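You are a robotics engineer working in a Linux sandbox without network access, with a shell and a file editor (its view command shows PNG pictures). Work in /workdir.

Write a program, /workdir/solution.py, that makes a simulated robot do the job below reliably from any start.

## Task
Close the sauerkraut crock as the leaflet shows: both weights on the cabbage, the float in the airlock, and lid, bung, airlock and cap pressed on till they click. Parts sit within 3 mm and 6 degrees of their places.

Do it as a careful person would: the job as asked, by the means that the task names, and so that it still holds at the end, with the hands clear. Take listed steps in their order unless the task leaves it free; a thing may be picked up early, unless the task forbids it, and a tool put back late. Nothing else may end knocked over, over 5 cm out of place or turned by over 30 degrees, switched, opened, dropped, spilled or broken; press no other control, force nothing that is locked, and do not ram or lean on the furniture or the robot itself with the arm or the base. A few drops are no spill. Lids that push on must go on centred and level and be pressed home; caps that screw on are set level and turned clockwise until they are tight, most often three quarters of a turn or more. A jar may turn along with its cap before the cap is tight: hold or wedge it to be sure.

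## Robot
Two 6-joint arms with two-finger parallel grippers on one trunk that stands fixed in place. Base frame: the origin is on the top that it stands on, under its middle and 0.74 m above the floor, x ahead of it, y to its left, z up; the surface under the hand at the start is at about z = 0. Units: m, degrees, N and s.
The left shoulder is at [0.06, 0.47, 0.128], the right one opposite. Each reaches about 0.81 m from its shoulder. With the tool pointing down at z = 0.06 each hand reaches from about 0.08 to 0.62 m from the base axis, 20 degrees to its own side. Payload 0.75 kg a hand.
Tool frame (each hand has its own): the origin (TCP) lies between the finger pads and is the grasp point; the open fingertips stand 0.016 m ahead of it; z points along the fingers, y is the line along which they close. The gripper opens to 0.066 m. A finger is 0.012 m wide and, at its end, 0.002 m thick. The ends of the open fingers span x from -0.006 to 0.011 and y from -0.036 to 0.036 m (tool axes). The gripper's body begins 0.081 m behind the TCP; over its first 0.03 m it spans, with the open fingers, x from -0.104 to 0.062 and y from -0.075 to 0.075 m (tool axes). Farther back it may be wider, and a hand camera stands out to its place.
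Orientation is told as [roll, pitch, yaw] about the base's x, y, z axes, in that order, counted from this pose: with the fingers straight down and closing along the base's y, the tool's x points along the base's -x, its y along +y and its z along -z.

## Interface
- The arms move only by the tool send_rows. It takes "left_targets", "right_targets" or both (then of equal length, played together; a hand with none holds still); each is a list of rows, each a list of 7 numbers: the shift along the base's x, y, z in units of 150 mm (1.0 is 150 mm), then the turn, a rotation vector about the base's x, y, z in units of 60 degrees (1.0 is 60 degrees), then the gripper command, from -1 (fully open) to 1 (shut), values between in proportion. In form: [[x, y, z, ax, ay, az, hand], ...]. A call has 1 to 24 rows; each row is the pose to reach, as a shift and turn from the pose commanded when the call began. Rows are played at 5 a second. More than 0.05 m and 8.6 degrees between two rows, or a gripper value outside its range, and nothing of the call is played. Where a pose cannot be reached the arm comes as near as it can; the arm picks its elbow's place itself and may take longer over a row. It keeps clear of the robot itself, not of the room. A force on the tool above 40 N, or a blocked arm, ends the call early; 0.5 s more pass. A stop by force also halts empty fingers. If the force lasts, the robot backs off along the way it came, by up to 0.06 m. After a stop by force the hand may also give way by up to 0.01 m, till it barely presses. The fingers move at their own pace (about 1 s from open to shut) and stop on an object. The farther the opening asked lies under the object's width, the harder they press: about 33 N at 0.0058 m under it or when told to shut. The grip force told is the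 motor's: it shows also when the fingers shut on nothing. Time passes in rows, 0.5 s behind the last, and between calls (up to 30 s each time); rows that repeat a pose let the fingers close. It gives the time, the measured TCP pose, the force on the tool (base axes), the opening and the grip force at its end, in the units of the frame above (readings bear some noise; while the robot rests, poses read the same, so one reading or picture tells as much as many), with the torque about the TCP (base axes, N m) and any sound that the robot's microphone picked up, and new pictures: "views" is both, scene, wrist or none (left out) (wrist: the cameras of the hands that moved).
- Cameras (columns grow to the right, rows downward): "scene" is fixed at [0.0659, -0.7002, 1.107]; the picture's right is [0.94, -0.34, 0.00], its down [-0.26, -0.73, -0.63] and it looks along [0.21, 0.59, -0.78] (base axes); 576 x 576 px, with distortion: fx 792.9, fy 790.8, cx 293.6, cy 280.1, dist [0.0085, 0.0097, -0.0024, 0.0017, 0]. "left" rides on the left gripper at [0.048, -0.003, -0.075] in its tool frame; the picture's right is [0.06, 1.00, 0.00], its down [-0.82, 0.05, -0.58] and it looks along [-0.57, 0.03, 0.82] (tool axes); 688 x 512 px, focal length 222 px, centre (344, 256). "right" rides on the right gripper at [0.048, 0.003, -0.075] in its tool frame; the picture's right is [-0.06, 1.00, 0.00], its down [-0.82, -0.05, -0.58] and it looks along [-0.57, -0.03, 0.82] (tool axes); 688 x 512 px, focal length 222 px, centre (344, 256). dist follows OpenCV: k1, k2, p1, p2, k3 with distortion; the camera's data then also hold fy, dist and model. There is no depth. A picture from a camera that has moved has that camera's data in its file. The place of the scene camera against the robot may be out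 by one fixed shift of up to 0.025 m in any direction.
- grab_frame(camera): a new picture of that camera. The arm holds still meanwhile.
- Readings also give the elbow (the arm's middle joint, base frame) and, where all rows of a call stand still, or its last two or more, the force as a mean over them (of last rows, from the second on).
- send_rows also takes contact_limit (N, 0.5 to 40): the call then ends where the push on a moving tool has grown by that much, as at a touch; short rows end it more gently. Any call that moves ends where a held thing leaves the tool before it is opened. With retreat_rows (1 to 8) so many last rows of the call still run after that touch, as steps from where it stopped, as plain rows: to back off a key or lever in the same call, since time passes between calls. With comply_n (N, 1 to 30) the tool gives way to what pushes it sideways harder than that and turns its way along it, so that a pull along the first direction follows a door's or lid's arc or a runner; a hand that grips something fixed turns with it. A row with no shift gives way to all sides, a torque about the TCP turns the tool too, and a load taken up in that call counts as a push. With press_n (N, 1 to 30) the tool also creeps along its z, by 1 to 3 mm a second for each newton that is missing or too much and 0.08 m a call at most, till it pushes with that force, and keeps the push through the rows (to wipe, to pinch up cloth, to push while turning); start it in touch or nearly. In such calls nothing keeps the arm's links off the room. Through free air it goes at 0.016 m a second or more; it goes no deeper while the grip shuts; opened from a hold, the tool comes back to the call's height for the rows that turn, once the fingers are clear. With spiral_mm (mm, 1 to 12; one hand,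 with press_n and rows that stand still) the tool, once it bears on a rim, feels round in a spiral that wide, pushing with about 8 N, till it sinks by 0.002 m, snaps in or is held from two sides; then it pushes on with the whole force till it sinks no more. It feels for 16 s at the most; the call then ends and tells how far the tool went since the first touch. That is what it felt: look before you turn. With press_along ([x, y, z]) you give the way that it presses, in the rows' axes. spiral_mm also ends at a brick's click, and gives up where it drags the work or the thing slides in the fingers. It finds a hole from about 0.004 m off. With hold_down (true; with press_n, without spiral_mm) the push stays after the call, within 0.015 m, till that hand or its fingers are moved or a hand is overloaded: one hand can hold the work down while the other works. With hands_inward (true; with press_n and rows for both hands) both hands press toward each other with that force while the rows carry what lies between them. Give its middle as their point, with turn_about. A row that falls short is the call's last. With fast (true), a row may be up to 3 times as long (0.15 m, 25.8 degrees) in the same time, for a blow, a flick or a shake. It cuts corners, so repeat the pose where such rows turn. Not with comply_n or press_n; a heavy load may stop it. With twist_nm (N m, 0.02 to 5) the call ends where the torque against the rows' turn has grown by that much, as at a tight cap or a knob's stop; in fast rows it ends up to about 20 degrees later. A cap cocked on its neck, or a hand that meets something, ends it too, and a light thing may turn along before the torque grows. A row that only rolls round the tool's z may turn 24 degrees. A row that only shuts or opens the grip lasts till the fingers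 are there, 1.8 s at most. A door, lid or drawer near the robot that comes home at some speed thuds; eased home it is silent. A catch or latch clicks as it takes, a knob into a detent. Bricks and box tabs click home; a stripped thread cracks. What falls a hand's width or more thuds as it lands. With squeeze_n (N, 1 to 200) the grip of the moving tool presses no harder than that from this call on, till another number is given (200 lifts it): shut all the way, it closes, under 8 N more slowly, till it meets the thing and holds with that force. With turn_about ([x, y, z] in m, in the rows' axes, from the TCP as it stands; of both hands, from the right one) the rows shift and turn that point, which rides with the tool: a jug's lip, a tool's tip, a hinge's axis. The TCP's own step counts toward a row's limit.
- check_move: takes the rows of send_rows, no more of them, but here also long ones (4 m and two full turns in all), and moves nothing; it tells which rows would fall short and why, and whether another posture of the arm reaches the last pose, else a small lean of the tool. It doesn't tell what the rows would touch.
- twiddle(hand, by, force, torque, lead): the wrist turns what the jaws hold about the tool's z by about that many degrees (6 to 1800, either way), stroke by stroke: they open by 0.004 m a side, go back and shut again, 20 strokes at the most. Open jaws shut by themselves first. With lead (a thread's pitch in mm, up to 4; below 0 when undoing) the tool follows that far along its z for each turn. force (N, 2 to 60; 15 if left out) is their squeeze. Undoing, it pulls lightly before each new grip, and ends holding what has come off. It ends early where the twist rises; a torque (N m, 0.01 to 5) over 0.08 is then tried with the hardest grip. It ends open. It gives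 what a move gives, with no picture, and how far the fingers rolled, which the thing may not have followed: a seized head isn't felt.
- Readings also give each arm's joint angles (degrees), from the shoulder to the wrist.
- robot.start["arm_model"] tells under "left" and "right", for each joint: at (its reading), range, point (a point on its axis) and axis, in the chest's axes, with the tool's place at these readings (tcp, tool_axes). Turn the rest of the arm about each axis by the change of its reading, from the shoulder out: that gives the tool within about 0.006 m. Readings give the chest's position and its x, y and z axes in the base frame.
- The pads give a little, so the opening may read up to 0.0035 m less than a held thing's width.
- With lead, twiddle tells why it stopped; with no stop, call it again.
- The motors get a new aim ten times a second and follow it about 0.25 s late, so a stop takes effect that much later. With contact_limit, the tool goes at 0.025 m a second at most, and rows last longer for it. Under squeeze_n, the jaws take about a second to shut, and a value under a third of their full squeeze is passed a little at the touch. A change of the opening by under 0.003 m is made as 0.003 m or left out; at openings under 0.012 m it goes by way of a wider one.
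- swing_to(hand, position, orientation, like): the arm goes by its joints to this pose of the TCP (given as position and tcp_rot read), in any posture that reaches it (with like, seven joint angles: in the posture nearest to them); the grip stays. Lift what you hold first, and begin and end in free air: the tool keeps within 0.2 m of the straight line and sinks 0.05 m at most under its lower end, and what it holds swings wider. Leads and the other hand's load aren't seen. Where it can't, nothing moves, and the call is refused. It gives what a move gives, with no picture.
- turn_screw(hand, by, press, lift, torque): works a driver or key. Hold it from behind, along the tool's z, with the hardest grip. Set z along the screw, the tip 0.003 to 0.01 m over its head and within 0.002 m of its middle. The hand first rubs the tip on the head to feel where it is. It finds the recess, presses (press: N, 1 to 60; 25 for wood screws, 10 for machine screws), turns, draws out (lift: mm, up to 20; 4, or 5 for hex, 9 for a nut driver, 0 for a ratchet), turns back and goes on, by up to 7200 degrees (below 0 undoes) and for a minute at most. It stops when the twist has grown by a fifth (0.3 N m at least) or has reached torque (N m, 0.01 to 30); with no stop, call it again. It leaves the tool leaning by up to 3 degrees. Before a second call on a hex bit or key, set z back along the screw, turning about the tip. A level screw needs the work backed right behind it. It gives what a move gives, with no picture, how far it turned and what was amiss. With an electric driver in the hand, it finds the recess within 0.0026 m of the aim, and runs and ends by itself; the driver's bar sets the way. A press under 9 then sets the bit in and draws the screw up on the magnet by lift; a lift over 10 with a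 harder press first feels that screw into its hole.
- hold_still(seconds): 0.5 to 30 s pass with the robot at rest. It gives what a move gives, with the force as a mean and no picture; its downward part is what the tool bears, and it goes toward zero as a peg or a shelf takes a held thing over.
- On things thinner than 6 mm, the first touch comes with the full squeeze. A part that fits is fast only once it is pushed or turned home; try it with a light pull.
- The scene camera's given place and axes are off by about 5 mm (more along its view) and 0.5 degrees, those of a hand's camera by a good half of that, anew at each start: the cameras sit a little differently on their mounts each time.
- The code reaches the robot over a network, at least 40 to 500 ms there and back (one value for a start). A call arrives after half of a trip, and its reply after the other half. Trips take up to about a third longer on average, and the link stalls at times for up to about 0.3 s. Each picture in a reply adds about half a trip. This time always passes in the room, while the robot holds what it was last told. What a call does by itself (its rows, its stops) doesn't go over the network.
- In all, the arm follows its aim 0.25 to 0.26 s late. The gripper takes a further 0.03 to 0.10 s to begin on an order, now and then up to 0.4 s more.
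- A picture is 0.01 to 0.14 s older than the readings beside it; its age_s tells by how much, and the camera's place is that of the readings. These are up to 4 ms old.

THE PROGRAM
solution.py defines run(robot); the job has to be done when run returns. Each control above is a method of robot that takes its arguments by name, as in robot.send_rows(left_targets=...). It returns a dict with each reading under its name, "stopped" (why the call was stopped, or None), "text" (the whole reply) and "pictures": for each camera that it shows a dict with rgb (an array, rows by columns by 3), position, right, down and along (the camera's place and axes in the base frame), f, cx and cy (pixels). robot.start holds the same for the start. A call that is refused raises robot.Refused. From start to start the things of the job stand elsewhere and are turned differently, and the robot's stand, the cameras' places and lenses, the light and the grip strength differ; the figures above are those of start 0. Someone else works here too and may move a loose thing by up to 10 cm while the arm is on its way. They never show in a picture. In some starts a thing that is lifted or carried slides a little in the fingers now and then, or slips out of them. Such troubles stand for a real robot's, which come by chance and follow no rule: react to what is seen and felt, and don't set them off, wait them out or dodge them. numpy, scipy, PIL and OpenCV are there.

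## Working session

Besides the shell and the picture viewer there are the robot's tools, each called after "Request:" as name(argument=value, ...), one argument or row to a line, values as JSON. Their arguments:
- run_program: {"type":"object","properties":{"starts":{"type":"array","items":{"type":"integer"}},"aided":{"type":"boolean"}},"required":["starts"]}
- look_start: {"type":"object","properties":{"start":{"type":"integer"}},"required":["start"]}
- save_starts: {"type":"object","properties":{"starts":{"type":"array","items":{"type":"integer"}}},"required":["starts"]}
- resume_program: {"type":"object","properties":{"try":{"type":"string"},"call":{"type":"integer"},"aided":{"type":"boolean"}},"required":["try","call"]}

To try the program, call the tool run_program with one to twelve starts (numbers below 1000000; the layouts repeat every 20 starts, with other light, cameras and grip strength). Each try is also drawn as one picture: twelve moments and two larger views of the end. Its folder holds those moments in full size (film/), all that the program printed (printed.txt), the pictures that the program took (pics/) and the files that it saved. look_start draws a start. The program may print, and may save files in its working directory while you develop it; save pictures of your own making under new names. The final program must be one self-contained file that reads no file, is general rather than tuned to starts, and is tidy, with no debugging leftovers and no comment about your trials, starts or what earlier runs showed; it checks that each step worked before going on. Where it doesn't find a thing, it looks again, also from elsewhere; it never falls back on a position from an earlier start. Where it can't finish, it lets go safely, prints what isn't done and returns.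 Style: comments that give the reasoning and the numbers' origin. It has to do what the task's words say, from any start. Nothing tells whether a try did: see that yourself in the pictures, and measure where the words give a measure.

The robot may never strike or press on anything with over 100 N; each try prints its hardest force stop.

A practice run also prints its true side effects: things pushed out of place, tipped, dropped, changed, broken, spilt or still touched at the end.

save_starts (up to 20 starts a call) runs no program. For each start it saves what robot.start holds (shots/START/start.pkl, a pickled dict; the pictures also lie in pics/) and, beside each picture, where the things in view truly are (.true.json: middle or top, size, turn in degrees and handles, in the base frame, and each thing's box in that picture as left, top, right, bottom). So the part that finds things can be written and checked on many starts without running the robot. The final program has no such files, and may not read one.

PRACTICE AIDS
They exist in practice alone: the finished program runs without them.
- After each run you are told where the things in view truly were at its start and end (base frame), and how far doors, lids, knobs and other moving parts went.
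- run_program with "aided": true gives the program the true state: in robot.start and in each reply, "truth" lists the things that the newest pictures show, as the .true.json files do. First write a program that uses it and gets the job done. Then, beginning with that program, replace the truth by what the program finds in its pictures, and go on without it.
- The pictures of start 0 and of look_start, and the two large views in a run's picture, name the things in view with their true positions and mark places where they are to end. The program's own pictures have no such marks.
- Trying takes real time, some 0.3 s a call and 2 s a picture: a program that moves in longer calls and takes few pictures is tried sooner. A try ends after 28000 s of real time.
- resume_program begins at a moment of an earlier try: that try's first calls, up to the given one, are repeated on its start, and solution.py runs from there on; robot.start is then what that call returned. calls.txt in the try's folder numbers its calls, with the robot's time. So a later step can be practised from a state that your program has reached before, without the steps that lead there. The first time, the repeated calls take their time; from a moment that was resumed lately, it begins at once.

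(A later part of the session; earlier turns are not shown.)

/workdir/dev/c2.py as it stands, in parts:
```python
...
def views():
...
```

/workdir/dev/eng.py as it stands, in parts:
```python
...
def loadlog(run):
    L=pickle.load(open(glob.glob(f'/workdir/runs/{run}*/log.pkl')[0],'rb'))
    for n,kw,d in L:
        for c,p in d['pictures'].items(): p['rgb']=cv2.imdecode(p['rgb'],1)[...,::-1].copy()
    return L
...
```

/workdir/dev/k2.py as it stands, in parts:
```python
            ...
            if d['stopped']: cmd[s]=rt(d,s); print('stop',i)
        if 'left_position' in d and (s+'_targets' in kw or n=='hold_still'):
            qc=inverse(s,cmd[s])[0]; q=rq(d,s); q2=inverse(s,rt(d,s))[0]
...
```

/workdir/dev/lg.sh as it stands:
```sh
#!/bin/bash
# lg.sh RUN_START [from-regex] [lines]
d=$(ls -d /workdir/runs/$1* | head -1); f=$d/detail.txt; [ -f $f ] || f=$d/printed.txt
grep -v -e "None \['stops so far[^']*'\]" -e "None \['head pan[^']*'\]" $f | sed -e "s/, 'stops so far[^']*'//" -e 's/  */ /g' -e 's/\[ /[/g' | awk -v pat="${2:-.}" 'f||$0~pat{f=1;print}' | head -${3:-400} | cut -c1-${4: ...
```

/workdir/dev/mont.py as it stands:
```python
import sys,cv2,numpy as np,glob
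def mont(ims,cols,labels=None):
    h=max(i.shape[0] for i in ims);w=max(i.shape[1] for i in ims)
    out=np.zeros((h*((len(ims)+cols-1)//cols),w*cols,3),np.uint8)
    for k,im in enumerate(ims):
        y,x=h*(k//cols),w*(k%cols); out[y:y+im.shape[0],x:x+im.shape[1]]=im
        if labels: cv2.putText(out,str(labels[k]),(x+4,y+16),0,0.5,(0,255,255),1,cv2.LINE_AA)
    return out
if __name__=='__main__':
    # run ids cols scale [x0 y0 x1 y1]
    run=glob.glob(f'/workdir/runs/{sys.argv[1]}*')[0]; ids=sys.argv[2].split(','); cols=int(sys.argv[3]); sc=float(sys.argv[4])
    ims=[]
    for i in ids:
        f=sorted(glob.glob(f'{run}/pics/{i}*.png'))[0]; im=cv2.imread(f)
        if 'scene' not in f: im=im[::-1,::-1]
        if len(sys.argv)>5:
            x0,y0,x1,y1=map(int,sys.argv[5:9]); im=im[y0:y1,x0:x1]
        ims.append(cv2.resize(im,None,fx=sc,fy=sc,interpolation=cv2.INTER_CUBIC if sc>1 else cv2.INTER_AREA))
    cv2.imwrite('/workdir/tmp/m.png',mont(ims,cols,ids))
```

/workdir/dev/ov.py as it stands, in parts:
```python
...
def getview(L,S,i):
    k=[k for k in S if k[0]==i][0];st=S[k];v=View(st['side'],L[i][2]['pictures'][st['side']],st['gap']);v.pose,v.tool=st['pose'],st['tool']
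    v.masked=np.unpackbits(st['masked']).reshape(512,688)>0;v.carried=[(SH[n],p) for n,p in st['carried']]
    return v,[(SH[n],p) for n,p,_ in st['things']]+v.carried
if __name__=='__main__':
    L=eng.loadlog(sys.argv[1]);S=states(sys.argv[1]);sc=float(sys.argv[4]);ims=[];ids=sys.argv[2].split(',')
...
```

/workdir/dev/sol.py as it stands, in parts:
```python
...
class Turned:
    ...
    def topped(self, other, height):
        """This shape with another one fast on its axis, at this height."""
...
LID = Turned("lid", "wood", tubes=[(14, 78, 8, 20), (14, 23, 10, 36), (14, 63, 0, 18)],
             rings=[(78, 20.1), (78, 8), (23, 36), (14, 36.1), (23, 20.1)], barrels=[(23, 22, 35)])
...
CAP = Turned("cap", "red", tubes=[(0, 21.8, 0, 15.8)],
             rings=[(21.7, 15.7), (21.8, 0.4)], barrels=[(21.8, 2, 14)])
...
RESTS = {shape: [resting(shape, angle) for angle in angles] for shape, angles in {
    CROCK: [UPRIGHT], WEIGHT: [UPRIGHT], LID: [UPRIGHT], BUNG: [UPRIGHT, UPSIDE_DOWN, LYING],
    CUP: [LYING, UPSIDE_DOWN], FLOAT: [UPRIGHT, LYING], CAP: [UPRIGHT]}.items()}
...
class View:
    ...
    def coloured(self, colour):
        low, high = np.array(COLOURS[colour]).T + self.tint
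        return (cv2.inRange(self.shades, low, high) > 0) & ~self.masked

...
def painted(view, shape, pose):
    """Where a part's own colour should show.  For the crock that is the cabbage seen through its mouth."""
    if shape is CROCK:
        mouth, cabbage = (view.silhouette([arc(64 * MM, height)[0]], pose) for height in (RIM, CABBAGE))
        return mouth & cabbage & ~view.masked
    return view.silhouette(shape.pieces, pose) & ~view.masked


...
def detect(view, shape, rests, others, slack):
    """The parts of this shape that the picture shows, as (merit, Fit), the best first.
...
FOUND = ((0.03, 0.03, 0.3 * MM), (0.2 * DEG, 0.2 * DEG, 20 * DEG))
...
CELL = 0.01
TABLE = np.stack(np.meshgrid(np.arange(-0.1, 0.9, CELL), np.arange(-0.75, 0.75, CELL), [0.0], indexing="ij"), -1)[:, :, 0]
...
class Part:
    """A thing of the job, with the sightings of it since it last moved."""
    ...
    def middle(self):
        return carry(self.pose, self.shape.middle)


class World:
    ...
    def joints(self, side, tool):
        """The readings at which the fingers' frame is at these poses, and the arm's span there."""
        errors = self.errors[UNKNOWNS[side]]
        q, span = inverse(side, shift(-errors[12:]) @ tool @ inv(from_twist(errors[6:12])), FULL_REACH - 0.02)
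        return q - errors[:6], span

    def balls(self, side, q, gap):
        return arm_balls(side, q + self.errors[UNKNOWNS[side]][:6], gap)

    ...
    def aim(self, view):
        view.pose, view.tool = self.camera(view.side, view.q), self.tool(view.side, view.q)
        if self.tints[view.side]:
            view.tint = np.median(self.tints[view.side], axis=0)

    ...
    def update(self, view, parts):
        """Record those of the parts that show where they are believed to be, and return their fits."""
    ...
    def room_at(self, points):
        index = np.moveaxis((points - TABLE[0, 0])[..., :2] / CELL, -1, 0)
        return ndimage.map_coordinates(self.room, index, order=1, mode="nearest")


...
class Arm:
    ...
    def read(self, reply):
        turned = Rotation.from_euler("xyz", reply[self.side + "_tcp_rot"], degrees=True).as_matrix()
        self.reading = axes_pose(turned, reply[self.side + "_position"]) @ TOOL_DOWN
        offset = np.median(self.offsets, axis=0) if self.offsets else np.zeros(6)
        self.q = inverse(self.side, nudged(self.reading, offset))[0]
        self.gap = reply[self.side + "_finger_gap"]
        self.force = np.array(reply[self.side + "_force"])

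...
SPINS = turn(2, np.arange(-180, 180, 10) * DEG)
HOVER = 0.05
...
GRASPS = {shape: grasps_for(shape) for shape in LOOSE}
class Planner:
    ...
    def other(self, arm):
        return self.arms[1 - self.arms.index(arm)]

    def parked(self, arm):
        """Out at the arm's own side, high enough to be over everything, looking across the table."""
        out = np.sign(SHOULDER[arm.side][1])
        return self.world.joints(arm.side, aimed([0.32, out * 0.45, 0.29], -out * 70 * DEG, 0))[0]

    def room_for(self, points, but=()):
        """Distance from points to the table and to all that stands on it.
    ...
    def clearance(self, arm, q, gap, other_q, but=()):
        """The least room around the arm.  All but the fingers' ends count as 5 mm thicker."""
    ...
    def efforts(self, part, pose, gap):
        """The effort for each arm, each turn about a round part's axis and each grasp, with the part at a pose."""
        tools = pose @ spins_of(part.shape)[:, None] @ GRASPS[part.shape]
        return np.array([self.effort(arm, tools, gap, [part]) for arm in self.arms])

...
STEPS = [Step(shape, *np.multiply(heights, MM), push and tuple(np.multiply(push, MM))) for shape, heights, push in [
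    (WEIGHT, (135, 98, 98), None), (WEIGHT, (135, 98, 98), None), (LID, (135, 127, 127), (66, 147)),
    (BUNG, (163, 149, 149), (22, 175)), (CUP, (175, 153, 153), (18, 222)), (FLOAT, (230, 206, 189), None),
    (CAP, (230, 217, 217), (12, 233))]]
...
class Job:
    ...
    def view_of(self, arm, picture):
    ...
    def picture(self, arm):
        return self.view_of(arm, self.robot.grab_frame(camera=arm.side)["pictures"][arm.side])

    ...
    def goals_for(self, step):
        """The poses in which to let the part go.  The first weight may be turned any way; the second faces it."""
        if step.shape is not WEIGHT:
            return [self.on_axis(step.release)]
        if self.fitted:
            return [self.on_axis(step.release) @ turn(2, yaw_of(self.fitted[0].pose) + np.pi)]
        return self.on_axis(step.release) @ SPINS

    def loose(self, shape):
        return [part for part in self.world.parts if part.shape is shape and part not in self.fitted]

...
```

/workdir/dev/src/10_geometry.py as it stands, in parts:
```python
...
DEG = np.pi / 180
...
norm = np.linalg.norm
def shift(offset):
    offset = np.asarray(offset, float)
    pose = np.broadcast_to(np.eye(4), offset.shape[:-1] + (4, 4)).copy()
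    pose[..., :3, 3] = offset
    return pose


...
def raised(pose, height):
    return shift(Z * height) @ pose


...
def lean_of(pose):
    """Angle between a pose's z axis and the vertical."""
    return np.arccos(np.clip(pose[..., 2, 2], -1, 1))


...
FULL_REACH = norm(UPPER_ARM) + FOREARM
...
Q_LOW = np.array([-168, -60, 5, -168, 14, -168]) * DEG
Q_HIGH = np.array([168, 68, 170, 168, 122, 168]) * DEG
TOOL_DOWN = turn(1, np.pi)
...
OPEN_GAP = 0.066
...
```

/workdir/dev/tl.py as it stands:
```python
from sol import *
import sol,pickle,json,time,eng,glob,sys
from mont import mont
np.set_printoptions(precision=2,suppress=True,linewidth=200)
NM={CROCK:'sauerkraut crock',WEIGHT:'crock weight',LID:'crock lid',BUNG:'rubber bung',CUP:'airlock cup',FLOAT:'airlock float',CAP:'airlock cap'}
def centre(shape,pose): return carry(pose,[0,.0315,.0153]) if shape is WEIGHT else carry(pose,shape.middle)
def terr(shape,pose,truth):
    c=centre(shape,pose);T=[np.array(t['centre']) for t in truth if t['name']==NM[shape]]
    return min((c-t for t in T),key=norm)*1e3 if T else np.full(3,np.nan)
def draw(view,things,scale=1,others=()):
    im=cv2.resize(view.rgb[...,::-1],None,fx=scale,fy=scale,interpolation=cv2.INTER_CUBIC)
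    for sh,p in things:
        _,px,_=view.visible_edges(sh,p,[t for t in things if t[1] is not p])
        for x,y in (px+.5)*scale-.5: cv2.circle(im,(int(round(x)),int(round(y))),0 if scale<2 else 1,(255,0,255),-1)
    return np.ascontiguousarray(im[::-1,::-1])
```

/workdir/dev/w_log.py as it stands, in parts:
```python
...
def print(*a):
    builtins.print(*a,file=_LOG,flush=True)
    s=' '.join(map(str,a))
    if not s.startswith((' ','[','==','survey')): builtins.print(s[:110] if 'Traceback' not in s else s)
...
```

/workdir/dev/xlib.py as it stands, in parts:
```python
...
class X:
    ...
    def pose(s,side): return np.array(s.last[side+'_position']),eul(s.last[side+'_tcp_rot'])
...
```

Request:
run_program(
  starts=[0,1,3,5,6,7],
  aided=true,
)

```text
start 0: the program ran to its end; ended at 630 s after 342 calls; force stops 0; side effects: none; picture: runs/019_start0/film.png
truly, at the start (base frame, m): sauerkraut crock middle [0.341, 0.085, 0.068], turned 61.0 degrees; crock weight middle [0.341, 0.34, 0.016], turned 21.0 degrees; crock weight middle [0.481, 0.448, 0.016], turned -11.0 degrees; airlock float middle [0.205, 0.469, 0.018], turned -35.0 degrees; crock lid middle [0.29, -0.219, 0.018], turned 116.0 degrees; rubber bung middle [0.361, 0.486, 0.013], turned -116.0 degrees; airlock cup middle [0.5, 0.171, 0.019], turned 73.0 degrees; airlock cap middle [0.568, -0.052, 0.008], turned -35.0 degrees; leaflet middle [0.69, 0.277, 0.133], turned -84.0 degrees
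truly, at the end (base frame, m): sauerkraut crock middle [0.34, 0.084, 0.068], turned 61.0 degrees; airlock float middle [0.341, 0.084, 0.207], turned 126.0 degrees; crock lid middle [0.34, 0.084, 0.145], turned -33.0 degrees; rubber bung middle [0.34, 0.084, 0.162], turned -177.0 degrees; airlock cup middle [0.34, 0.084, 0.192], turned 128.0 degrees; airlock cap middle [0.568, -0.052, 0.008], turned -35.0 degrees; canning jar middle [0.7, -0.47, 0.083], turned -77.0 degrees
Setback: neither hand can take the cap to its place
Setback: neither hand can take the cap to its place
Setback: neither hand can take the cap to its place
Setback: neither hand can take the cap to its place
Setback: neither hand can take the cap to its place
Setback: neither hand can take the cap to its place
Setback: neither hand can take the cap to its place
Setback: neither hand can take the cap to its place
Setback: neither hand can take the cap to its place
Setback: neither hand can take the cap to its place
Setback: neither hand can take the cap to its place
Setback: neither hand can take the cap to its place
Setback: neither hand can take the cap to its place
Setback: neither hand can take the cap to its place
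Setback: neither hand can take the cap to its place
Setback: neither hand can take the cap to its place
Setback: neither hand can take the cap to its place
Setback: neither hand can take the cap to its place
Setback: neither hand can take the cap to its place
Setback: neither hand can take the cap to its place
Not done: cap.
END cpu 74 t 630.0 calls 343

start 1: the program ran to its end; ended at 673 s after 350 calls; force stops 0; side effects: none; picture: runs/019_start1/film.png
truly, at the start (base frame, m): sauerkraut crock middle [0.27, -0.017, 0.068], turned -96.0 degrees; crock weight middle [0.158, 0.263, 0.016], turned -49.0 degrees; crock weight middle [0.381, 0.202, 0.016], turned -50.0 degrees; airlock float middle [0.467, 0.056, 0.018], turned 6.0 degrees; crock lid middle [0.255, -0.289, 0.018], turned 30.0 degrees; rubber bung middle [0.213, 0.371, 0.013], turned -44.0 degrees; airlock cup middle [0.452, -0.017, 0.019], turned -152.0 degrees; airlock cap middle [0.56, 0.063, 0.008], turned 166.0 degrees
truly, at the end (base frame, m): sauerkraut crock middle [0.27, -0.017, 0.068], turned -96.0 degrees; crock lid middle [0.27, -0.017, 0.145], turned 48.0 degrees; rubber bung middle [0.27, -0.017, 0.162], turned 156.0 degrees; airlock cup middle [0.27, -0.017, 0.192], turned -120.0 degrees; airlock cap middle [0.27, -0.017, 0.226], turned 136.0 degrees; leaflet middle [0.667, 0.36, 0.133], turned -88.0 degrees; canning jar middle [0.7, -0.52, 0.083], turned -77.0 degrees
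aside airlock
The crock is closed.
END cpu 33 t 672.6 calls 351

start 3: the program ran to its end; ended at 655 s after 352 calls; force stops 0; side effects: none; picture: runs/019_start3/film.png
truly, at the start (base frame, m): sauerkraut crock middle [0.178, 0.088, 0.068], turned 77.0 degrees; crock weight middle [0.26, 0.29, 0.016], turned -89.0 degrees; crock weight middle [0.357, 0.145, 0.016], turned 175.0 degrees; airlock float middle [0.403, 0.334, 0.018], turned 122.0 degrees; crock lid middle [0.243, -0.232, 0.018], turned 137.0 degrees; rubber bung middle [0.34, 0.221, 0.013], turned 10.0 degrees; airlock cup middle [0.608, 0.036, 0.019], turned 151.0 degrees; airlock cap middle [0.508, -0.253, 0.008], turned -171.0 degrees; mason jar middle [0.65, -0.24, 0.063], turned -99.0 degrees; leaflet middle [0.633, 0.354, 0.133], turned -85.0 degrees
truly, at the end (base frame, m): sauerkraut crock middle [0.178, 0.088, 0.068], turned 77.0 degrees; airlock float middle [0.178, 0.088, 0.207], turned 76.0 degrees; crock lid middle [0.178, 0.088, 0.145], turned 156.0 degrees; rubber bung middle [0.178, 0.088, 0.162], turned 1.0 degrees; airlock cup middle [0.178, 0.088, 0.192], turned -101.0 degrees; airlock cap middle [0.178, 0.088, 0.226], turned -132.0 degrees; leaflet middle [0.633, 0.354, 0.133], turned -85.0 degrees; canning jar middle [0.65, -0.47, 0.083], turned -77.0 degrees; mason jar middle [0.662, -0.35, 0.063], turned -88.0 degrees
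aside airlock
The crock is closed.
END cpu 36 t 655.1 calls 353

start 5: the program ran to its end; ended at 597 s after 326 calls; force stops 0; side effects: none; picture: runs/019_start5/film.png
truly, at the start (base frame, m): sauerkraut crock middle [0.214, -0.028, 0.068], turned 102.0 degrees; crock weight middle [0.163, 0.198, 0.016], turned -136.0 degrees; crock weight middle [0.303, 0.23, 0.016], turned 121.0 degrees; airlock float middle [0.412, 0.247, 0.018], turned 37.0 degrees; crock lid middle [0.1, -0.273, 0.018], turned -104.0 degrees; rubber bung middle [0.266, 0.367, 0.013], turned -29.0 degrees; airlock cup middle [0.353, 0.095, 0.019], turned 88.0 degrees; airlock cap middle [0.365, -0.251, 0.008], turned 169.0 degrees; leaflet middle [0.585, 0.292, 0.133], turned -84.0 degrees; mason jar middle [0.6, -0.29, 0.063], turned -99.0 degrees; mason jar middle [0.612, -0.4, 0.063], turned -88.0 degrees
truly, at the end (base frame, m): sauerkraut crock middle [0.214, -0.028, 0.068], turned 102.0 degrees; airlock float middle [0.214, -0.026, 0.207], turned 4.0 degrees; crock lid middle [0.214, -0.028, 0.145], turned 26.0 degrees; rubber bung middle [0.214, -0.028, 0.162], turned -80.0 degrees; airlock cup middle [0.214, -0.028, 0.192], turned 103.0 degrees; airlock cap middle [0.214, -0.028, 0.226], turned -10.0 degrees; canning jar middle [0.6, -0.52, 0.083], turned -77.0 degrees; leaflet middle [0.585, 0.292, 0.133], turned -84.0 degrees; mason jar middle [0.612, -0.4, 0.063], turned -88.0 degrees; mason jar middle [0.6, -0.29, 0.063], turned -99.0 degrees
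Setback: the weight isn't where it was
The crock is closed.
END cpu 31 t 596.5 calls 327

start 6: the program ran to its end; ended at 651 s after 352 calls; force stops 0; side effects: none; picture: runs/019_start6/film.png
truly, at the start (base frame, m): sauerkraut crock middle [0.197, -0.115, 0.068], turned 8.0 degrees; crock weight middle [0.262, 0.123, 0.016], turned -159.0 degrees; crock weight middle [0.396, 0.298, 0.016], turned 32.0 degrees; airlock float middle [0.216, 0.296, 0.018], turned -71.0 degrees; crock lid middle [0.504, -0.1, 0.018], turned -88.0 degrees; rubber bung middle [0.41, 0.147, 0.013], turned 26.0 degrees; airlock cup middle [0.351, -0.008, 0.019], turned 129.0 degrees; airlock cap middle [0.262, -0.404, 0.008], turned 9.0 degrees; leaflet middle [0.591, 0.225, 0.133], turned -93.0 degrees; mason jar middle [0.6, -0.39, 0.063], turned -99.0 degrees
truly, at the end (base frame, m): sauerkraut crock middle [0.196, -0.115, 0.068], turned 8.0 degrees; airlock float middle [0.197, -0.115, 0.207], turned 76.0 degrees; crock lid middle [0.196, -0.115, 0.145], turned -58.0 degrees; rubber bung middle [0.196, -0.115, 0.162], turned -3.0 degrees; airlock cup middle [0.196, -0.115, 0.192], turned -20.0 degrees; airlock cap middle [0.196, -0.115, 0.226], turned 69.0 degrees; mason jar middle [0.6, -0.39, 0.063], turned -99.0 degrees; mason jar middle [0.612, -0.5, 0.063], turned -88.0 degrees; canning jar middle [0.6, -0.62, 0.083], turned -77.0 degrees; leaflet middle [0.591, 0.225, 0.133], turned -93.0 degrees
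Setback: the weight isn't where it was
aside float
The crock is closed.
END cpu 32 t 650.8 calls 353

start 7: the program ran to its end; ended at 2536 s after 906 calls; force stops 0; side effects: none; picture: runs/019_start7/film.png
truly, at the start (base frame, m): sauerkraut crock middle [0.25, -0.009, 0.068], turned 88.0 degrees; crock weight middle [0.091, 0.176, 0.016], turned 110.0 degrees; crock weight middle [0.247, 0.158, 0.016], turned -89.0 degrees; airlock float middle [0.313, 0.348, 0.018], turned 78.0 degrees; crock lid middle [0.127, -0.258, 0.018], turned 152.0 degrees; rubber bung middle [0.404, 0.103, 0.013], turned -37.0 degrees; airlock cup middle [0.49, -0.147, 0.019], turned 9.0 degrees; airlock cap middle [0.3, -0.357, 0.008], turned 121.0 degrees; leaflet middle [0.565, 0.197, 0.133], turned -86.0 degrees; mason jar middle [0.6, -0.39, 0.063], turned -99.0 degrees
truly, at the end (base frame, m): sauerkraut crock middle [0.25, -0.009, 0.068], turned 88.0 degrees; crock weight middle [0.222, -0.025, 0.114], turned 120.0 degrees; crock weight middle [0.277, 0.008, 0.114], turned -59.0 degrees; airlock float middle [0.313, 0.348, 0.018], turned 78.0 degrees; crock lid middle [0.127, -0.258, 0.018], turned 152.0 degrees; rubber bung middle [0.404, 0.103, 0.013], turned -37.0 degrees; airlock cup middle [0.49, -0.147, 0.019], turned 9.0 degrees; airlock cap middle [0.3, -0.357, 0.008], turned 121.0 degrees; mason jar middle [0.6, -0.39, 0.063], turned -99.0 degrees; mason jar middle [0.612, -0.5, 0.063], turned -88.0 degrees; canning jar middle [0.6, -0.62, 0.083], turned -77.0 degrees; leaflet middle [0.565, 0.197, 0.133], turned -86.0 degrees
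Setback: the lid is nowhere to be seen
Setback: the lid is nowhere to be seen
Setback: the lid is nowhere to be seen
Setback: the lid is nowhere to be seen
Setback: the lid is nowhere to be seen
Setback: the lid is nowhere to be seen
Setback: the lid is nowhere to be seen
Setback: the lid is nowhere to be seen
Setback: the lid is nowhere to be seen
Setback: the lid is nowhere to be seen
Setback: the lid is nowhere to be seen
Setback: the lid is nowhere to be seen
Setback: the lid is nowhere to be seen
Setback: the lid is nowhere to be seen
Setback: the lid is nowhere to be seen
Setback: the lid is nowhere to be seen
Setback: the lid is nowhere to be seen
Setback: the lid is nowhere to be seen
Setback: the lid is nowhere to be seen
Setback: the lid is nowhere to be seen
Not done: lid, bung, airlock, float, cap.
END cpu 128 t 2535.6 calls 907
```

```bash
cd /workdir/dev; ./lg.sh 019_start7 . 14; echo; ./lg.sh 019_start1 "take airlock" 70 250
```

```text
survey cpu 10 90.3
 crock [253. -9. 69.] 12 err[2.9 -0.1 0.6] tilt 0.2/0
 weight [246. 158. 7.] 7 err[3.8 -0.3 -1. ] tilt 0.3/0
 weight [99. 179. 7.] 4 err[3. 1.1 -1.1] tilt 0.3/0
 cap [302. -358. 8.] 10 err[1.7 -1.3 -0.2] tilt 0.1/0
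 bung [408. 102. 13.] 9 err[4.5 -1. 0.3] tilt 0.1/0
 float [318. 349. 17.] 11 err[5. 0.7 -0.6] tilt 0.5/0
 airlock [495. -148. 18.] 9 err[4.9 -0.5 -0.7] tilt 90.2/90
 left dq [0.02, -0.06, -0.15, -0.62, -1.55, 2.18] sd [0.17, 0.07, 0.12, 0.03, 0.1, 0.4] mount [0.6 0.9 -1.2]mm [0.3 -0.1 0. ]deg base [-0.8 2.5 1.1] 1.0
 right dq [-1.42, -0.22, -0.23, 3.69, 0.05, 1.85] sd [0.17, 0.09, 0.15, 0.03, 0.11, 0.4] mount [-0.1 0.7 -1.2]mm [-0.2 0.1 0. ]deg base [0.9 -3.2 0.4] 1.0
== take weight left 0.9 lean 10 at [99. 179. 7.] to [253. -9. 99.]
[36] t109 look l gap 36.0 | weight err[3. 1. -1.2] tilt 0.3/0 sup 0.89
[38] t111 look l gap 36.0 | weight err[3.1 0.7 -1.2] tilt 0.3/0 sup 0.97
 lower 1.0 from [-0.8 0.4 30.1] via [-1.2 1. 21. ] [-0.1 0.6 12.1] [-0. 0.3 4.4] [0.3 -0.1 1. ] ang [0.2 0.2 0.3] F[-0.3 -0.8 6.3]

== take airlock right 3.6 lean 15 at [454. -14. 18.] to [284. -413. 18.]
[195] t402 look r gap 59.9 | airlock err[1.6 2.5 -0.5] tilt 90.0/90 sup 0.9
[197] t405 look r gap 59.9 | airlock err[1.4 2.5 -0.4] tilt 90.1/90 sup 0.94
 lower -4.2 from [1.8 -1.1 31.6] via [-0.2 -0.2 19.5] [-0.7 -0.8 10. ] [0.1 0.2 3.9] [0.2 -0.2 1.4] [-0.8 -0.9 -4.6] [-0.4 -0.8 -4.2] ang [-0.3 0.4 -0.1] F[-8.7 -9.9 1.1]
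[207] t420 look r gap 36.4 | held airlock err[1.5 1.6 0.4] tilt 89.8/89 sup 0.91 slid [-0. -0. 0.]mm [-0. 0. 0.]deg
== aside airlock
[210] t428 look r gap 36.4 | held airlock err[1.5 1.2 2.1] tilt 89.6/89 sup 0.86 slid [0.1 -0. 0. ]mm [-0. -0. 0.]deg
 lower 1.2 from [-3.5 0.2 41.7] via [-1.2 0.7 32. ] [0.1 0.6 24.2] [-0.3 0. 16.1] [0.3 -0.1 12.4] [0. -1.1 4.2] [-0.2 -0.6 1.6] [0.3 -0.4 1.5] [0.4 0.1 1.2] ang [-0. -0.2 0.1] F[-4. -3.7 12.4]
[222] t449 look r gap 66.1 | airlock err[1.7 1.5 0.2] tilt 90.2/90 sup 0.94
== take airlock right 1.9 lean 45 at [320. -398. 19.] to [272. -15. 153.]
[225] t457 look r gap 59.9 | airlock err[1.9 1.7 0.4] tilt 90.3/90 sup 0.79
[227] t459 look r gap 59.9 | airlock err[1.9 1.8 0.5] tilt 90.2/90 sup 0.87
 lower -0.0 from [-0.8 0.4 30.2] via [-0.6 0.3 21.3] [-1.3 -0.7 11.5] [0.4 -0.1 4.1] [0.3 0.3 1.3] [-0.4 0.2 -0. ] ang [-0.4 -0.1 -0. ] F[0.6 -0.3 1.6]
[236] t472 look r gap 35.8 | held airlock err[2. 1.9 1.2] tilt 89.7/90 sup 0.87 slid [0. 0.1 -0.1]mm [0. 0. -0.]deg
== insert airlock at 153.4 q [64. 1. 103. 7. 32. -10.] lean 45
[239] t481 look r gap 35.8 | crock err[1.3 1.5 0.1] tilt 0.2/0 sup 0.83 | held airlock err[2.2 1.7 0.9] tilt 0.8/1 sup 0.84 slid [0.3 -0.3 -0.1]mm [-0.2 -0.1 0. ]deg
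 lower 0.0 from [2.6 -1.5 17.9] via [1.3 -1.5 11.4] [-0.5 -0.2 3.9] [-0.8 -0.1 1.6] [0.4 0.3 0. ] ang [0.3 -0.4 -0.1] F[3.1 5.6 1.7]
[244] t488 look r gap 35.8 | crock err[1.3 1.6 0.1] tilt 0.2/0 sup 0.86 | held airlock err[1.6 1.7 1.2] tilt 0.5/1 sup 0.86 slid [0. 0.2 0. ]mm [0.1 -0.1 -0. ]deg
 lower -0.7 from [0.3 0.3 19.1] via [-0.4 -0.2 13.9] [-0.3 -0.8 8.5] [-0.5 0.4 2.7] [0.1 -0.3 -0.7] ang [-0.6 -0.3 0.1] F[1.6 -0.9 3. ]
 lower 1.5 from [0.1 -0.3 9.3] via [-0.6 -0.6 3. ] [-0.6 0. 1.7] [-0.2 0.5 1.7] [0.1 0.9 1.5] ang [0.2 -0.3 -0.2] F[1.6 1. 7.3]
 press [-0.1 0. -0.1]mm [0.1 -0.1 0. ]deg F[-0.8 0. 8.6] gap 35.3
 press [-0.3 0. -0.2]mm [0.1 -0.1 0.1]deg F[-1.4 -0.7 13.6] gap 35.3
 press [-0.4 -0.1 -0.4]mm [-0. -0.1 0.3]deg F[-1.2 0.8 17. ] gap 35.3
 press [-0.6 -0.2 -0.5]mm [-0.2 -0.2 0.3]deg F[0. 1.8 21.7] gap 35.3
 [258] send_rows: None ['heard: snap']
 press [-0.5 -0.2 -1.2]mm [-0.3 -0.2 0.2]deg F[1.4 0.7 24.9] gap 35.5
 press [-0.1 -0.7 -1.4]mm [-0.2 0. 0.1]deg F[-1.8 -3.3 3.6] gap 35.3
[263] t518 look r gap 66.1 | crock err[1.1 1.2 -0. ] tilt 0.2/0 sup 0.92
== take float left 3.5 lean 30 at [469. 58. 17.] to [271. -16. 206.]
[267] t532 look l gap 49.9 | float err[1.8 1.7 -1. ] tilt 0.6/0 sup 0.99
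[269] t534 look l gap 49.9 | float err[1.8 1.7 -1. ] tilt 0.6/0 sup 0.92
 lower 1.0 from [1.8 1.7 29.9] via [0.2 1.8 19.9] [0.8 0.1 11.1] [-0.2 0.4 3.9] [-0.1 0.4 1. ] ang [-0.3 0.5 0.1] F[1.2 -0.2 2.6]
[277] t547 look l gap 22.1 | held float err[2.3 1.8 -1.1] tilt 2.7/0 sup 0.92 slid [-0.4 -0.2 -0.2]mm [0.3 2.5 1.1]deg
== insert float at 206.5 q [-56. 16. 70. -28. 72. 55.] lean 33
[280] t555 look l gap 22.1 | crock err[1.3 1.6 0.2] tilt 0.2/0 sup 0.92 | held float err[2.9 1.8 -0.4] tilt 1.9/3 sup 0.92 slid [0.1 0. -0. ]mm [-0.1 -0. 0. ]deg
 lower -0.3 from [3.4 -6. 29. ] via [-1.3 -1.5 24.9] [-2. -0. 15.5] [1. 0.9 8.1] [-0.6 -0. 1.9] [-1.2 0.6 -0.5] [-0.7 0.6 -0.3] ang [0.4 -0.1 -0.1] F[3.1 -3.6 0.4]
[287] t564 look l gap 22.1 | crock err[1.4 1.8 0.3] tilt 0.2/0 sup 0.92 | held float err[2.3 1.1 0.2] tilt 0.3/2 sup 0.94 slid [0. -0. -0.]mm [-0. -0. -0.]deg
 lower 0.3 from [-0.7 0.2 18.5] via [0.6 -0.5 10.9] [-1. 1. 5.6] [-0.7 -0.3 3.2] [-0.7 -0.7 1.3] [1.5 0.4 -2.3] [1.2 0.6 -1.5] [-1. -0.6 0.4] [-0.4 -0.7 1.4] [-0.1 -0.7 0.3] ang [-0.1 -0.3 0.2] F[6.1 -8.2 3. ]
 lower -3.0 from [-0. -0.7 12.3] via [-1.2 0.9 5.9] [-0.3 0.4 3.2] [-0.2 0.2 3.2] [1. -0. -1.] [0.6 0.7 -3. ] ang [0.2 -0.5 0.2] F[5.6 -8.8 3.5]
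[305] t596 look l gap 66.1 | float err[2.3 2.1 0.4] tilt 0.2/0 sup 0.71
 sits float True [0.4 1.3 -0.4]mm [0.2 0.2 -60. ]deg
== take cap left 5.3 lean 38 at [562. 65. 6.] to [272. -15. 218.]
[309] t605 look l gap 66.1 | cap err[1.8 2.2 -2.1] tilt 0.2/0 sup 0.99
[311] t607 look l gap 66.1 | cap err[1.8 2.2 -2.2] tilt 0.3/0 sup 0.97
 lower 0.2 from [-0.3 -1.6 28.9] via [-0.6 0.3 23.2] [0.9 2.1 13.8] [0.4 0.5 4.8] [-0.2 -1.5 2.7] [-1.6 -0.5 -0.8] [-0.9 1.2 -1.2] [-0.7 1.1 -1.1] [0.5 -0.5 0.2] ang [-0.5 -0.3 -0.2] F[1.1 -1.2 3. ]
[323] t625 look l gap 42.5 | held cap err[1.8 1.8 -2.3] tilt 1.0/0 sup 0.89 slid [-0.2 0.1 0.2]mm [-0. -0. 0.]deg
== insert cap at 218.0 q [-67. 8. 85. 2. 50. -5.] lean 38
[325] t631 look l gap 42.5 | crock err[1.3 1.8 0.6] tilt 0.3/0 sup 0.99 | held cap err[3.5 1.4 -0.4] tilt 0.4/1 sup 0.93 slid [0.1 -0. -0. ]mm [0. 0.1 0. ]deg
 lower -1.5 from [2.4 -5.7 34.7] via [-1.5 -0.3 25.2] [0.2 0.8 16.5] [-0.1 1. 8.6] [0.3 0.2 3.4] [0.1 -0.1 1.9] [0.8 -0.5 -1.5] ang [0.1 0. 0.3] F[3.9 -8. 3. ]
[332] t640 look l gap 42.5 | crock err[1.3 1.8 0.6] tilt 0.3/0 sup 0.93 | held cap err[2.9 1.9 0.4] tilt 0.1/1 sup 0.93 slid [-0.1 0.1 0. ]mm [-0.1 0.1 -0. ]deg
 lower 0.6 from [0.9 -0.1 15.9] via [-0.8 -0.3 9. ] [-0.2 -0.8 7. ] [-0.3 -0.8 2.8] [-0. -0.3 0.6] ang [-0.1 -0.4 -0.2] F[4.2 -7.1 3.3]
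 lower 1.5 from [-0. -0.3 3.1] via [-0. -0.3 1.6] [0.2 -0.3 1.6] [0.2 -0.2 1.5] ang [-0.7 -0.6 0.1] F[5.7 -11.8 5.7]
 press [-0.1 0.1 -0.2]mm [-0.3 0.1 0.1]deg F[4.1 -9.8 7. ] gap 41.9
 press [-0.2 0.2 -0.3]mm [-0.2 -0. 0.1]deg F[4.5 -10.4 10.2] gap 41.9
 press [-0.4 0.2 -0.4]mm [-0.2 -0. 0.1]deg F[7.2 -14.5 14.5] gap 41.9
 [344] send_rows: None ['heard: snap']
 press [-0.6 0.5 -1.2]mm [-0.2 0.1 0.1]deg F[6.8 -15. 18.8] gap 41.9
 press [-0.4 0.7 -1.1]mm [-0.3 0.4 0.3]deg F[3.8 -8. 2. ] gap 41.9
[349] t667 look l gap 66.1 | crock err[1. 2.3 -0.1] tilt 0.3/0 sup 0.9
The crock is closed.
END cpu 33 t 672.6 calls 351
```

```bash
cd /workdir/dev; cat ov.py; cat > sv.py <<'E'
# offline survey from a run's logged pictures
from tl import *
class Stub:
    class Refused(Exception): pass
def survey(run,L=None):
    L=L or eng.loadlog(run);r=Stub();r.start=L[0][2];job=Job(r);pics=[(i,l[2]) for i,l in enumerate(L) if l[0]=='grab_frame']
    state={'i':0};job.views=[]
    def picture(arm):
        i,rep=pics[state['i']];state['i']+=1
        last=[l[2] for l in L[:i] if 'left_position' in l[2]][-1]
        for a in job.arms: a.read(last)
        v=job.view_of(arm,rep['pictures'][arm.side]);v.call=i;job.views.append(v);return v
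    job.picture=picture;job.travel=lambda *a:None
    job.survey();T=[]
    for l in L[:pics[state['i']-1][0]+1]:
        for t in l[2].get('truth') or []:
            if not any(u['name']==t['name'] and norm(np.subtract(u['centre'],t['centre']))<.005 for u in T): T.append(t)
    job.truth=T;job.L=L;return job
if __name__=='__main__':
    job=survey(sys.argv[1])
    for p in job.world.parts: print(p.shape.name,p.middle,len(p.sightings),terr(p.shape,p.pose,job.truth))
E
python3 sv.py 019_start7; python3 ov.py 019_start7 $(grep grab_frame ../runs/019_start7/calls.txt | head -12 | tail -6 | awk '{printf "%s%sr", (NR>1?",":""), $1}') 3 0.6
```

```text
# python3 ov.py RUN calls cols scale [x0 y0 x1 y1]   overlay of the believed state
from tl import *
import os
SH={s.name:s for s in NM}
_s=CROCK;SH['crock135']=CROCK
for _t in STEPS:
    if _t.clicks: _s=_s.topped(_t.shape,_t.seat);SH['crock%d'%round(_s.height*1e3)]=_s
def states(run):
    f=glob.glob(f'/workdir/runs/{run}*')[0]+'/states.pkl'
    return pickle.load(open(f if os.path.exists(f) else '/workdir/tmp/rp/states.pkl','rb'))
def getview(L,S,i):
    k=[k for k in S if k[0]==i][0];st=S[k];v=View(st['side'],L[i][2]['pictures'][st['side']],st['gap']);v.pose,v.tool=st['pose'],st['tool']
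    v.masked=np.unpackbits(st['masked']).reshape(512,688)>0;v.carried=[(SH[n],p) for n,p in st['carried']]
    return v,[(SH[n],p) for n,p,_ in st['things']]+v.carried
if __name__=='__main__':
    L=eng.loadlog(sys.argv[1]);S=states(sys.argv[1]);sc=float(sys.argv[4]);ims=[];ids=sys.argv[2].split(',')
    for i in ids:
        raw=i.endswith('r');i=int(i.rstrip('r'))
        if any(k[0]==i for k in S): v,th=getview(L,S,i);im=draw(v,[] if raw else th,sc)
        else: im=cv2.resize(list(L[i][2]['pictures'].values())[0]['rgb'][::-1,::-1,::-1],None,fx=sc,fy=sc,interpolation=cv2.INTER_CUBIC)
        if len(sys.argv)>5: x0,y0,x1,y1=[int(int(a)*sc) for a in sys.argv[5:9]];im=im[y0:y1,x0:x1]
        ims.append(im)
    cv2.imwrite('/workdir/tmp/m.png',mont(ims,int(sys.argv[3]),ids))
crock [ 0.25 -0.01  0.07] 12 [ 2.86 -0.11  0.59]
weight [0.25 0.16 0.01] 7 [ 3.76 -0.26 -0.99]
weight [0.1  0.18 0.01] 4 [ 2.99  1.08 -1.11]
cap [ 0.3  -0.36  0.01] 10 [ 1.7  -1.3  -0.21]
bung [0.41 0.1  0.01] 9 [ 4.48 -1.01  0.31]
float [0.32 0.35 0.02] 11 [ 5.03  0.74 -0.56]
airlock [ 0.49 -0.15  0.02] 9 [ 4.87 -0.52 -0.72]Traceback (most recent call last):
  File "/workdir/dev/ov.py", line 7, in <module>
    if _t.clicks: _s=_s.topped(_t.shape,_t.seat);SH['crock%d'%round(_s.height*1e3)]=_s
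       ^^^^^^^^^
AttributeError: 'Step' object has no attribute 'clicks'
```

```bash
cd /workdir/dev; sed -i 's/_t.clicks/_t.push/' ov.py; cat > a1.py <<'E'
from sv import *
job=survey('019_start7');w=job.world
t=[t for t in job.truth if t['name']=='crock lid'][0];pose=shift(np.r_[t['centre'][:2],0]);ims=[]
for v in job.views:
    w.aim(v);m=painted(v,LID,pose)
    if m.sum()>300:
        sh=v.shades[m]-v.tint;print(v.call,v.side,m.sum(),np.percentile(sh,[10,50,90],axis=0).T.round(3).tolist(),'tint',v.tint,v.coloured('wood')[m].mean().round(2),len(detect(v,LID,RESTS[LID],[],(.003,.02))))
        im=v.rgb[...,::-1].copy();ims.append(im[::-1,::-1]);im=im.copy();im[v.coloured('wood')]=(255,0,255);ims.append(im[::-1,::-1])
cv2.imwrite('/workdir/tmp/m.png',mont([cv2.resize(i,None,fx=.5,fy=.5) for i in ims[:12]],4,[str(i) for i in range(12)]))
E
python3 a1.py
```

```text
4 left 1578 [[-0.141, -0.099, 0.206], [0.024, 0.11, 0.339], [-0.583, 0.277, 0.334]] tint [0.2  0.31 5.07] 0.04 0
7 left 1724 [[-0.121, -0.025, 0.025], [0.008, 0.118, 0.36], [-0.575, 0.172, 0.318]] tint [0.2  0.31 5.07] 0.02 0
15 left 1104 [[-0.179, -0.051, 0.019], [-0.06, 0.208, 0.354], [-0.573, -0.105, 0.376]] tint [0.2  0.31 5.07] 0.0 1
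19 right 5772 [[-0.1, -0.061, -0.016], [0.109, 0.133, 0.161], [0.149, 0.187, 0.221]] tint [0.16 0.3  5.16] 0.0 0
22 right 7742 [[-0.159, -0.127, 0.089], [0.051, 0.099, 0.182], [-0.221, 0.241, 0.278]] tint [0.16 0.3  5.16] 0.06 0
25 right 5320 [[-0.088, -0.048, 0.037], [0.097, 0.133, 0.167], [-0.026, 0.174, 0.215]] tint [0.16 0.3  5.16] 0.05 0
27 right 4994 [[-0.039, -0.004, 0.117], [0.066, 0.094, 0.209], [-0.399, 0.157, 0.194]] tint [0.16 0.3  5.16] 0.13 0
30 right 14507 [[-0.142, -0.114, 0.057], [0.074, 0.093, 0.156], [-0.018, 0.235, 0.26]] tint [0.16 0.3  5.16] 0.04 0
32 right 6121 [[-0.147, -0.106, 0.107], [0.085, 0.12, 0.207], [-0.387, 0.22, 0.257]] tint [0.16 0.3  5.16] 0.06 0
```

View /workdir/tmp/m.png

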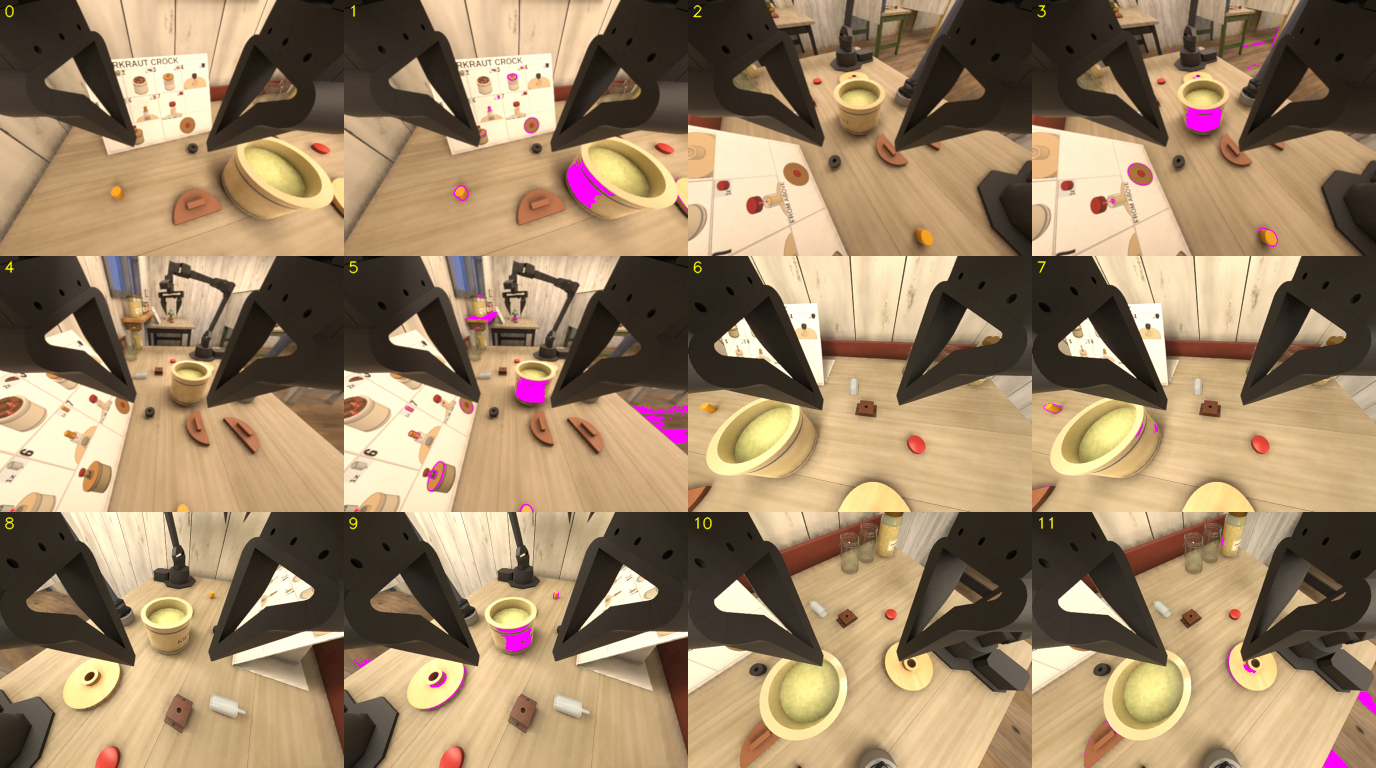

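```bash
cd /workdir/dev; cat > sn.py <<'E'
from tl import *
import io
class Stub:
    class Refused(Exception): pass
def snaps(run): return pickle.load(open(glob.glob(f'/workdir/runs/{run}*')[0]+'/snaps.pkl','rb'))
def load(run,k=-1):
    call,b=snaps(run)[k]
    class U(pickle.Unpickler):
        def persistent_load(s,n): return None if n=='robot' else getattr(sol,n)
    d=U(io.BytesIO(b)).load();job=Job.__new__(Job);w=job.world=World();vars(w).update(d['world'])
    def part(v): p=Part.__new__(Part);vars(p).update(v);return p
    w.parts=[part(v) for v in w.parts];job.arms=[]
    for a in d['arms']:
        arm=Arm.__new__(Arm);vars(arm).update(a);arm.world=w;arm.load=arm.load and part(arm.load);job.arms.append(arm)
    job.planner=Planner(w,job.arms);job.planner.shunned=d['shunned'];job.crock=w.parts[d['crock']]
    job.fitted=[w.parts[i] if i is not None else Part(CAP,np.eye(4),FOUND) for i in d['fitted']]
    for st in STEPS[:len(job.fitted)]:
        if st.push: job.crock.shape=job.crock.shape.topped(st.shape,st.seat)
    job.call=call;return job
def roommap(job):
    w=job.world;im=np.zeros(w.room.shape+(3,),np.uint8);im[w.watched]=(60,60,60);im[w.bare]=(200,200,200);im[w.room<0]=(0,0,255)
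    im=cv2.resize(im,None,fx=5,fy=5,interpolation=cv2.INTER_NEAREST)
    for p in w.parts:
        i,j=((p.middle-TABLE[0,0])[:2]/CELL*5+2.5).astype(int);cv2.circle(im,(j,i),int(p.shape.radius/CELL*5),(255,0,0),1)
    return np.ascontiguousarray(im[::-1,::-1])
E
cat > a2.py <<'E'
from sn import *
job=load('019_start0');pl=job.planner;cap=job.loose(CAP)[0];print(cap.middle,job.world.room_at(cap.middle[None]))
for arm in job.arms:
    tools=cap.pose@SPINS[:,None]@GRASPS[CAP];q,span=job.world.joints(arm.side,np.stack([tools,raised(tools,HOVER)]))
    spare=np.minimum(q-Q_LOW,Q_HIGH-q).min((0,-1));ok=(spare>0)&(FULL_REACH-span.max(0)>.01)
    room=pl.clearance(arm,q[:,ok],OPEN_GAP,pl.parked(pl.other(arm)),[cap]);print(arm.side,ok.sum(),np.sort(room.min(0))[::-1][:8]*1e3)
    k=room.min(0).argmax();c,r=job.world.balls(arm.side,q[0,ok][k],OPEN_GAP);print(lean_of(tools[ok][k]@TOOL_DOWN)/DEG,((pl.room_for(c,[cap])-r)*1e3).round(1)[:24],c[:4],job.world.room_at(c[:4]))
g=job.goals_for(STEPS[-1])[0];print(pl.efforts(cap,g,.054).min((1,2)))
cv2.imwrite('/workdir/tmp/m.png',mont([roommap(job),roommap(load('019_start1',0)),roommap(load('019_start3',0)),roommap(load('019_start7',0))],2,'0137'))
E
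python3 a2.py
```

```text
[ 0.57 -0.05  0.01] [0.05]
left 72 [ -1.79  -9.21  -9.8  -12.12 -16.59 -16.61 -20.19 -22.15]
59.956134046437604 [ 8.7  3.   8.9  3.3  4.   5.5  2.6  3.   6.4  6.5 18.5 17.8 14.4  5.8 22.   9.9 33.9 14.  47.6 18.2 46.1 54.6 59.1 48.2] [[ 0.53 -0.06  0.01]
 [ 0.53 -0.06  0.01]
 [ 0.6  -0.05  0.01]
 [ 0.6  -0.05  0.01]] [0.01 0.01 0.08 0.08]
right 206 [ -2.68  -7.06  -8.19  -8.53 -10.36 -10.71 -11.91 -12.4 ]
60.04389699859518 [ 9.7  4.   9.3  3.9 15.1  6.5 22.7 10.6 34.5 14.5 48.1 18.6  2.3  4.1  3.1  7.7 10.2 12.4 24.9 18.4 59.7 59.6 59.6 59.5] [[ 0.6  -0.04  0.01]
 [ 0.6  -0.05  0.01]
 [ 0.53 -0.06  0.01]
 [ 0.53 -0.06  0.01]] [0.08 0.08 0.01 0.01]
[1.42 2.01]
```

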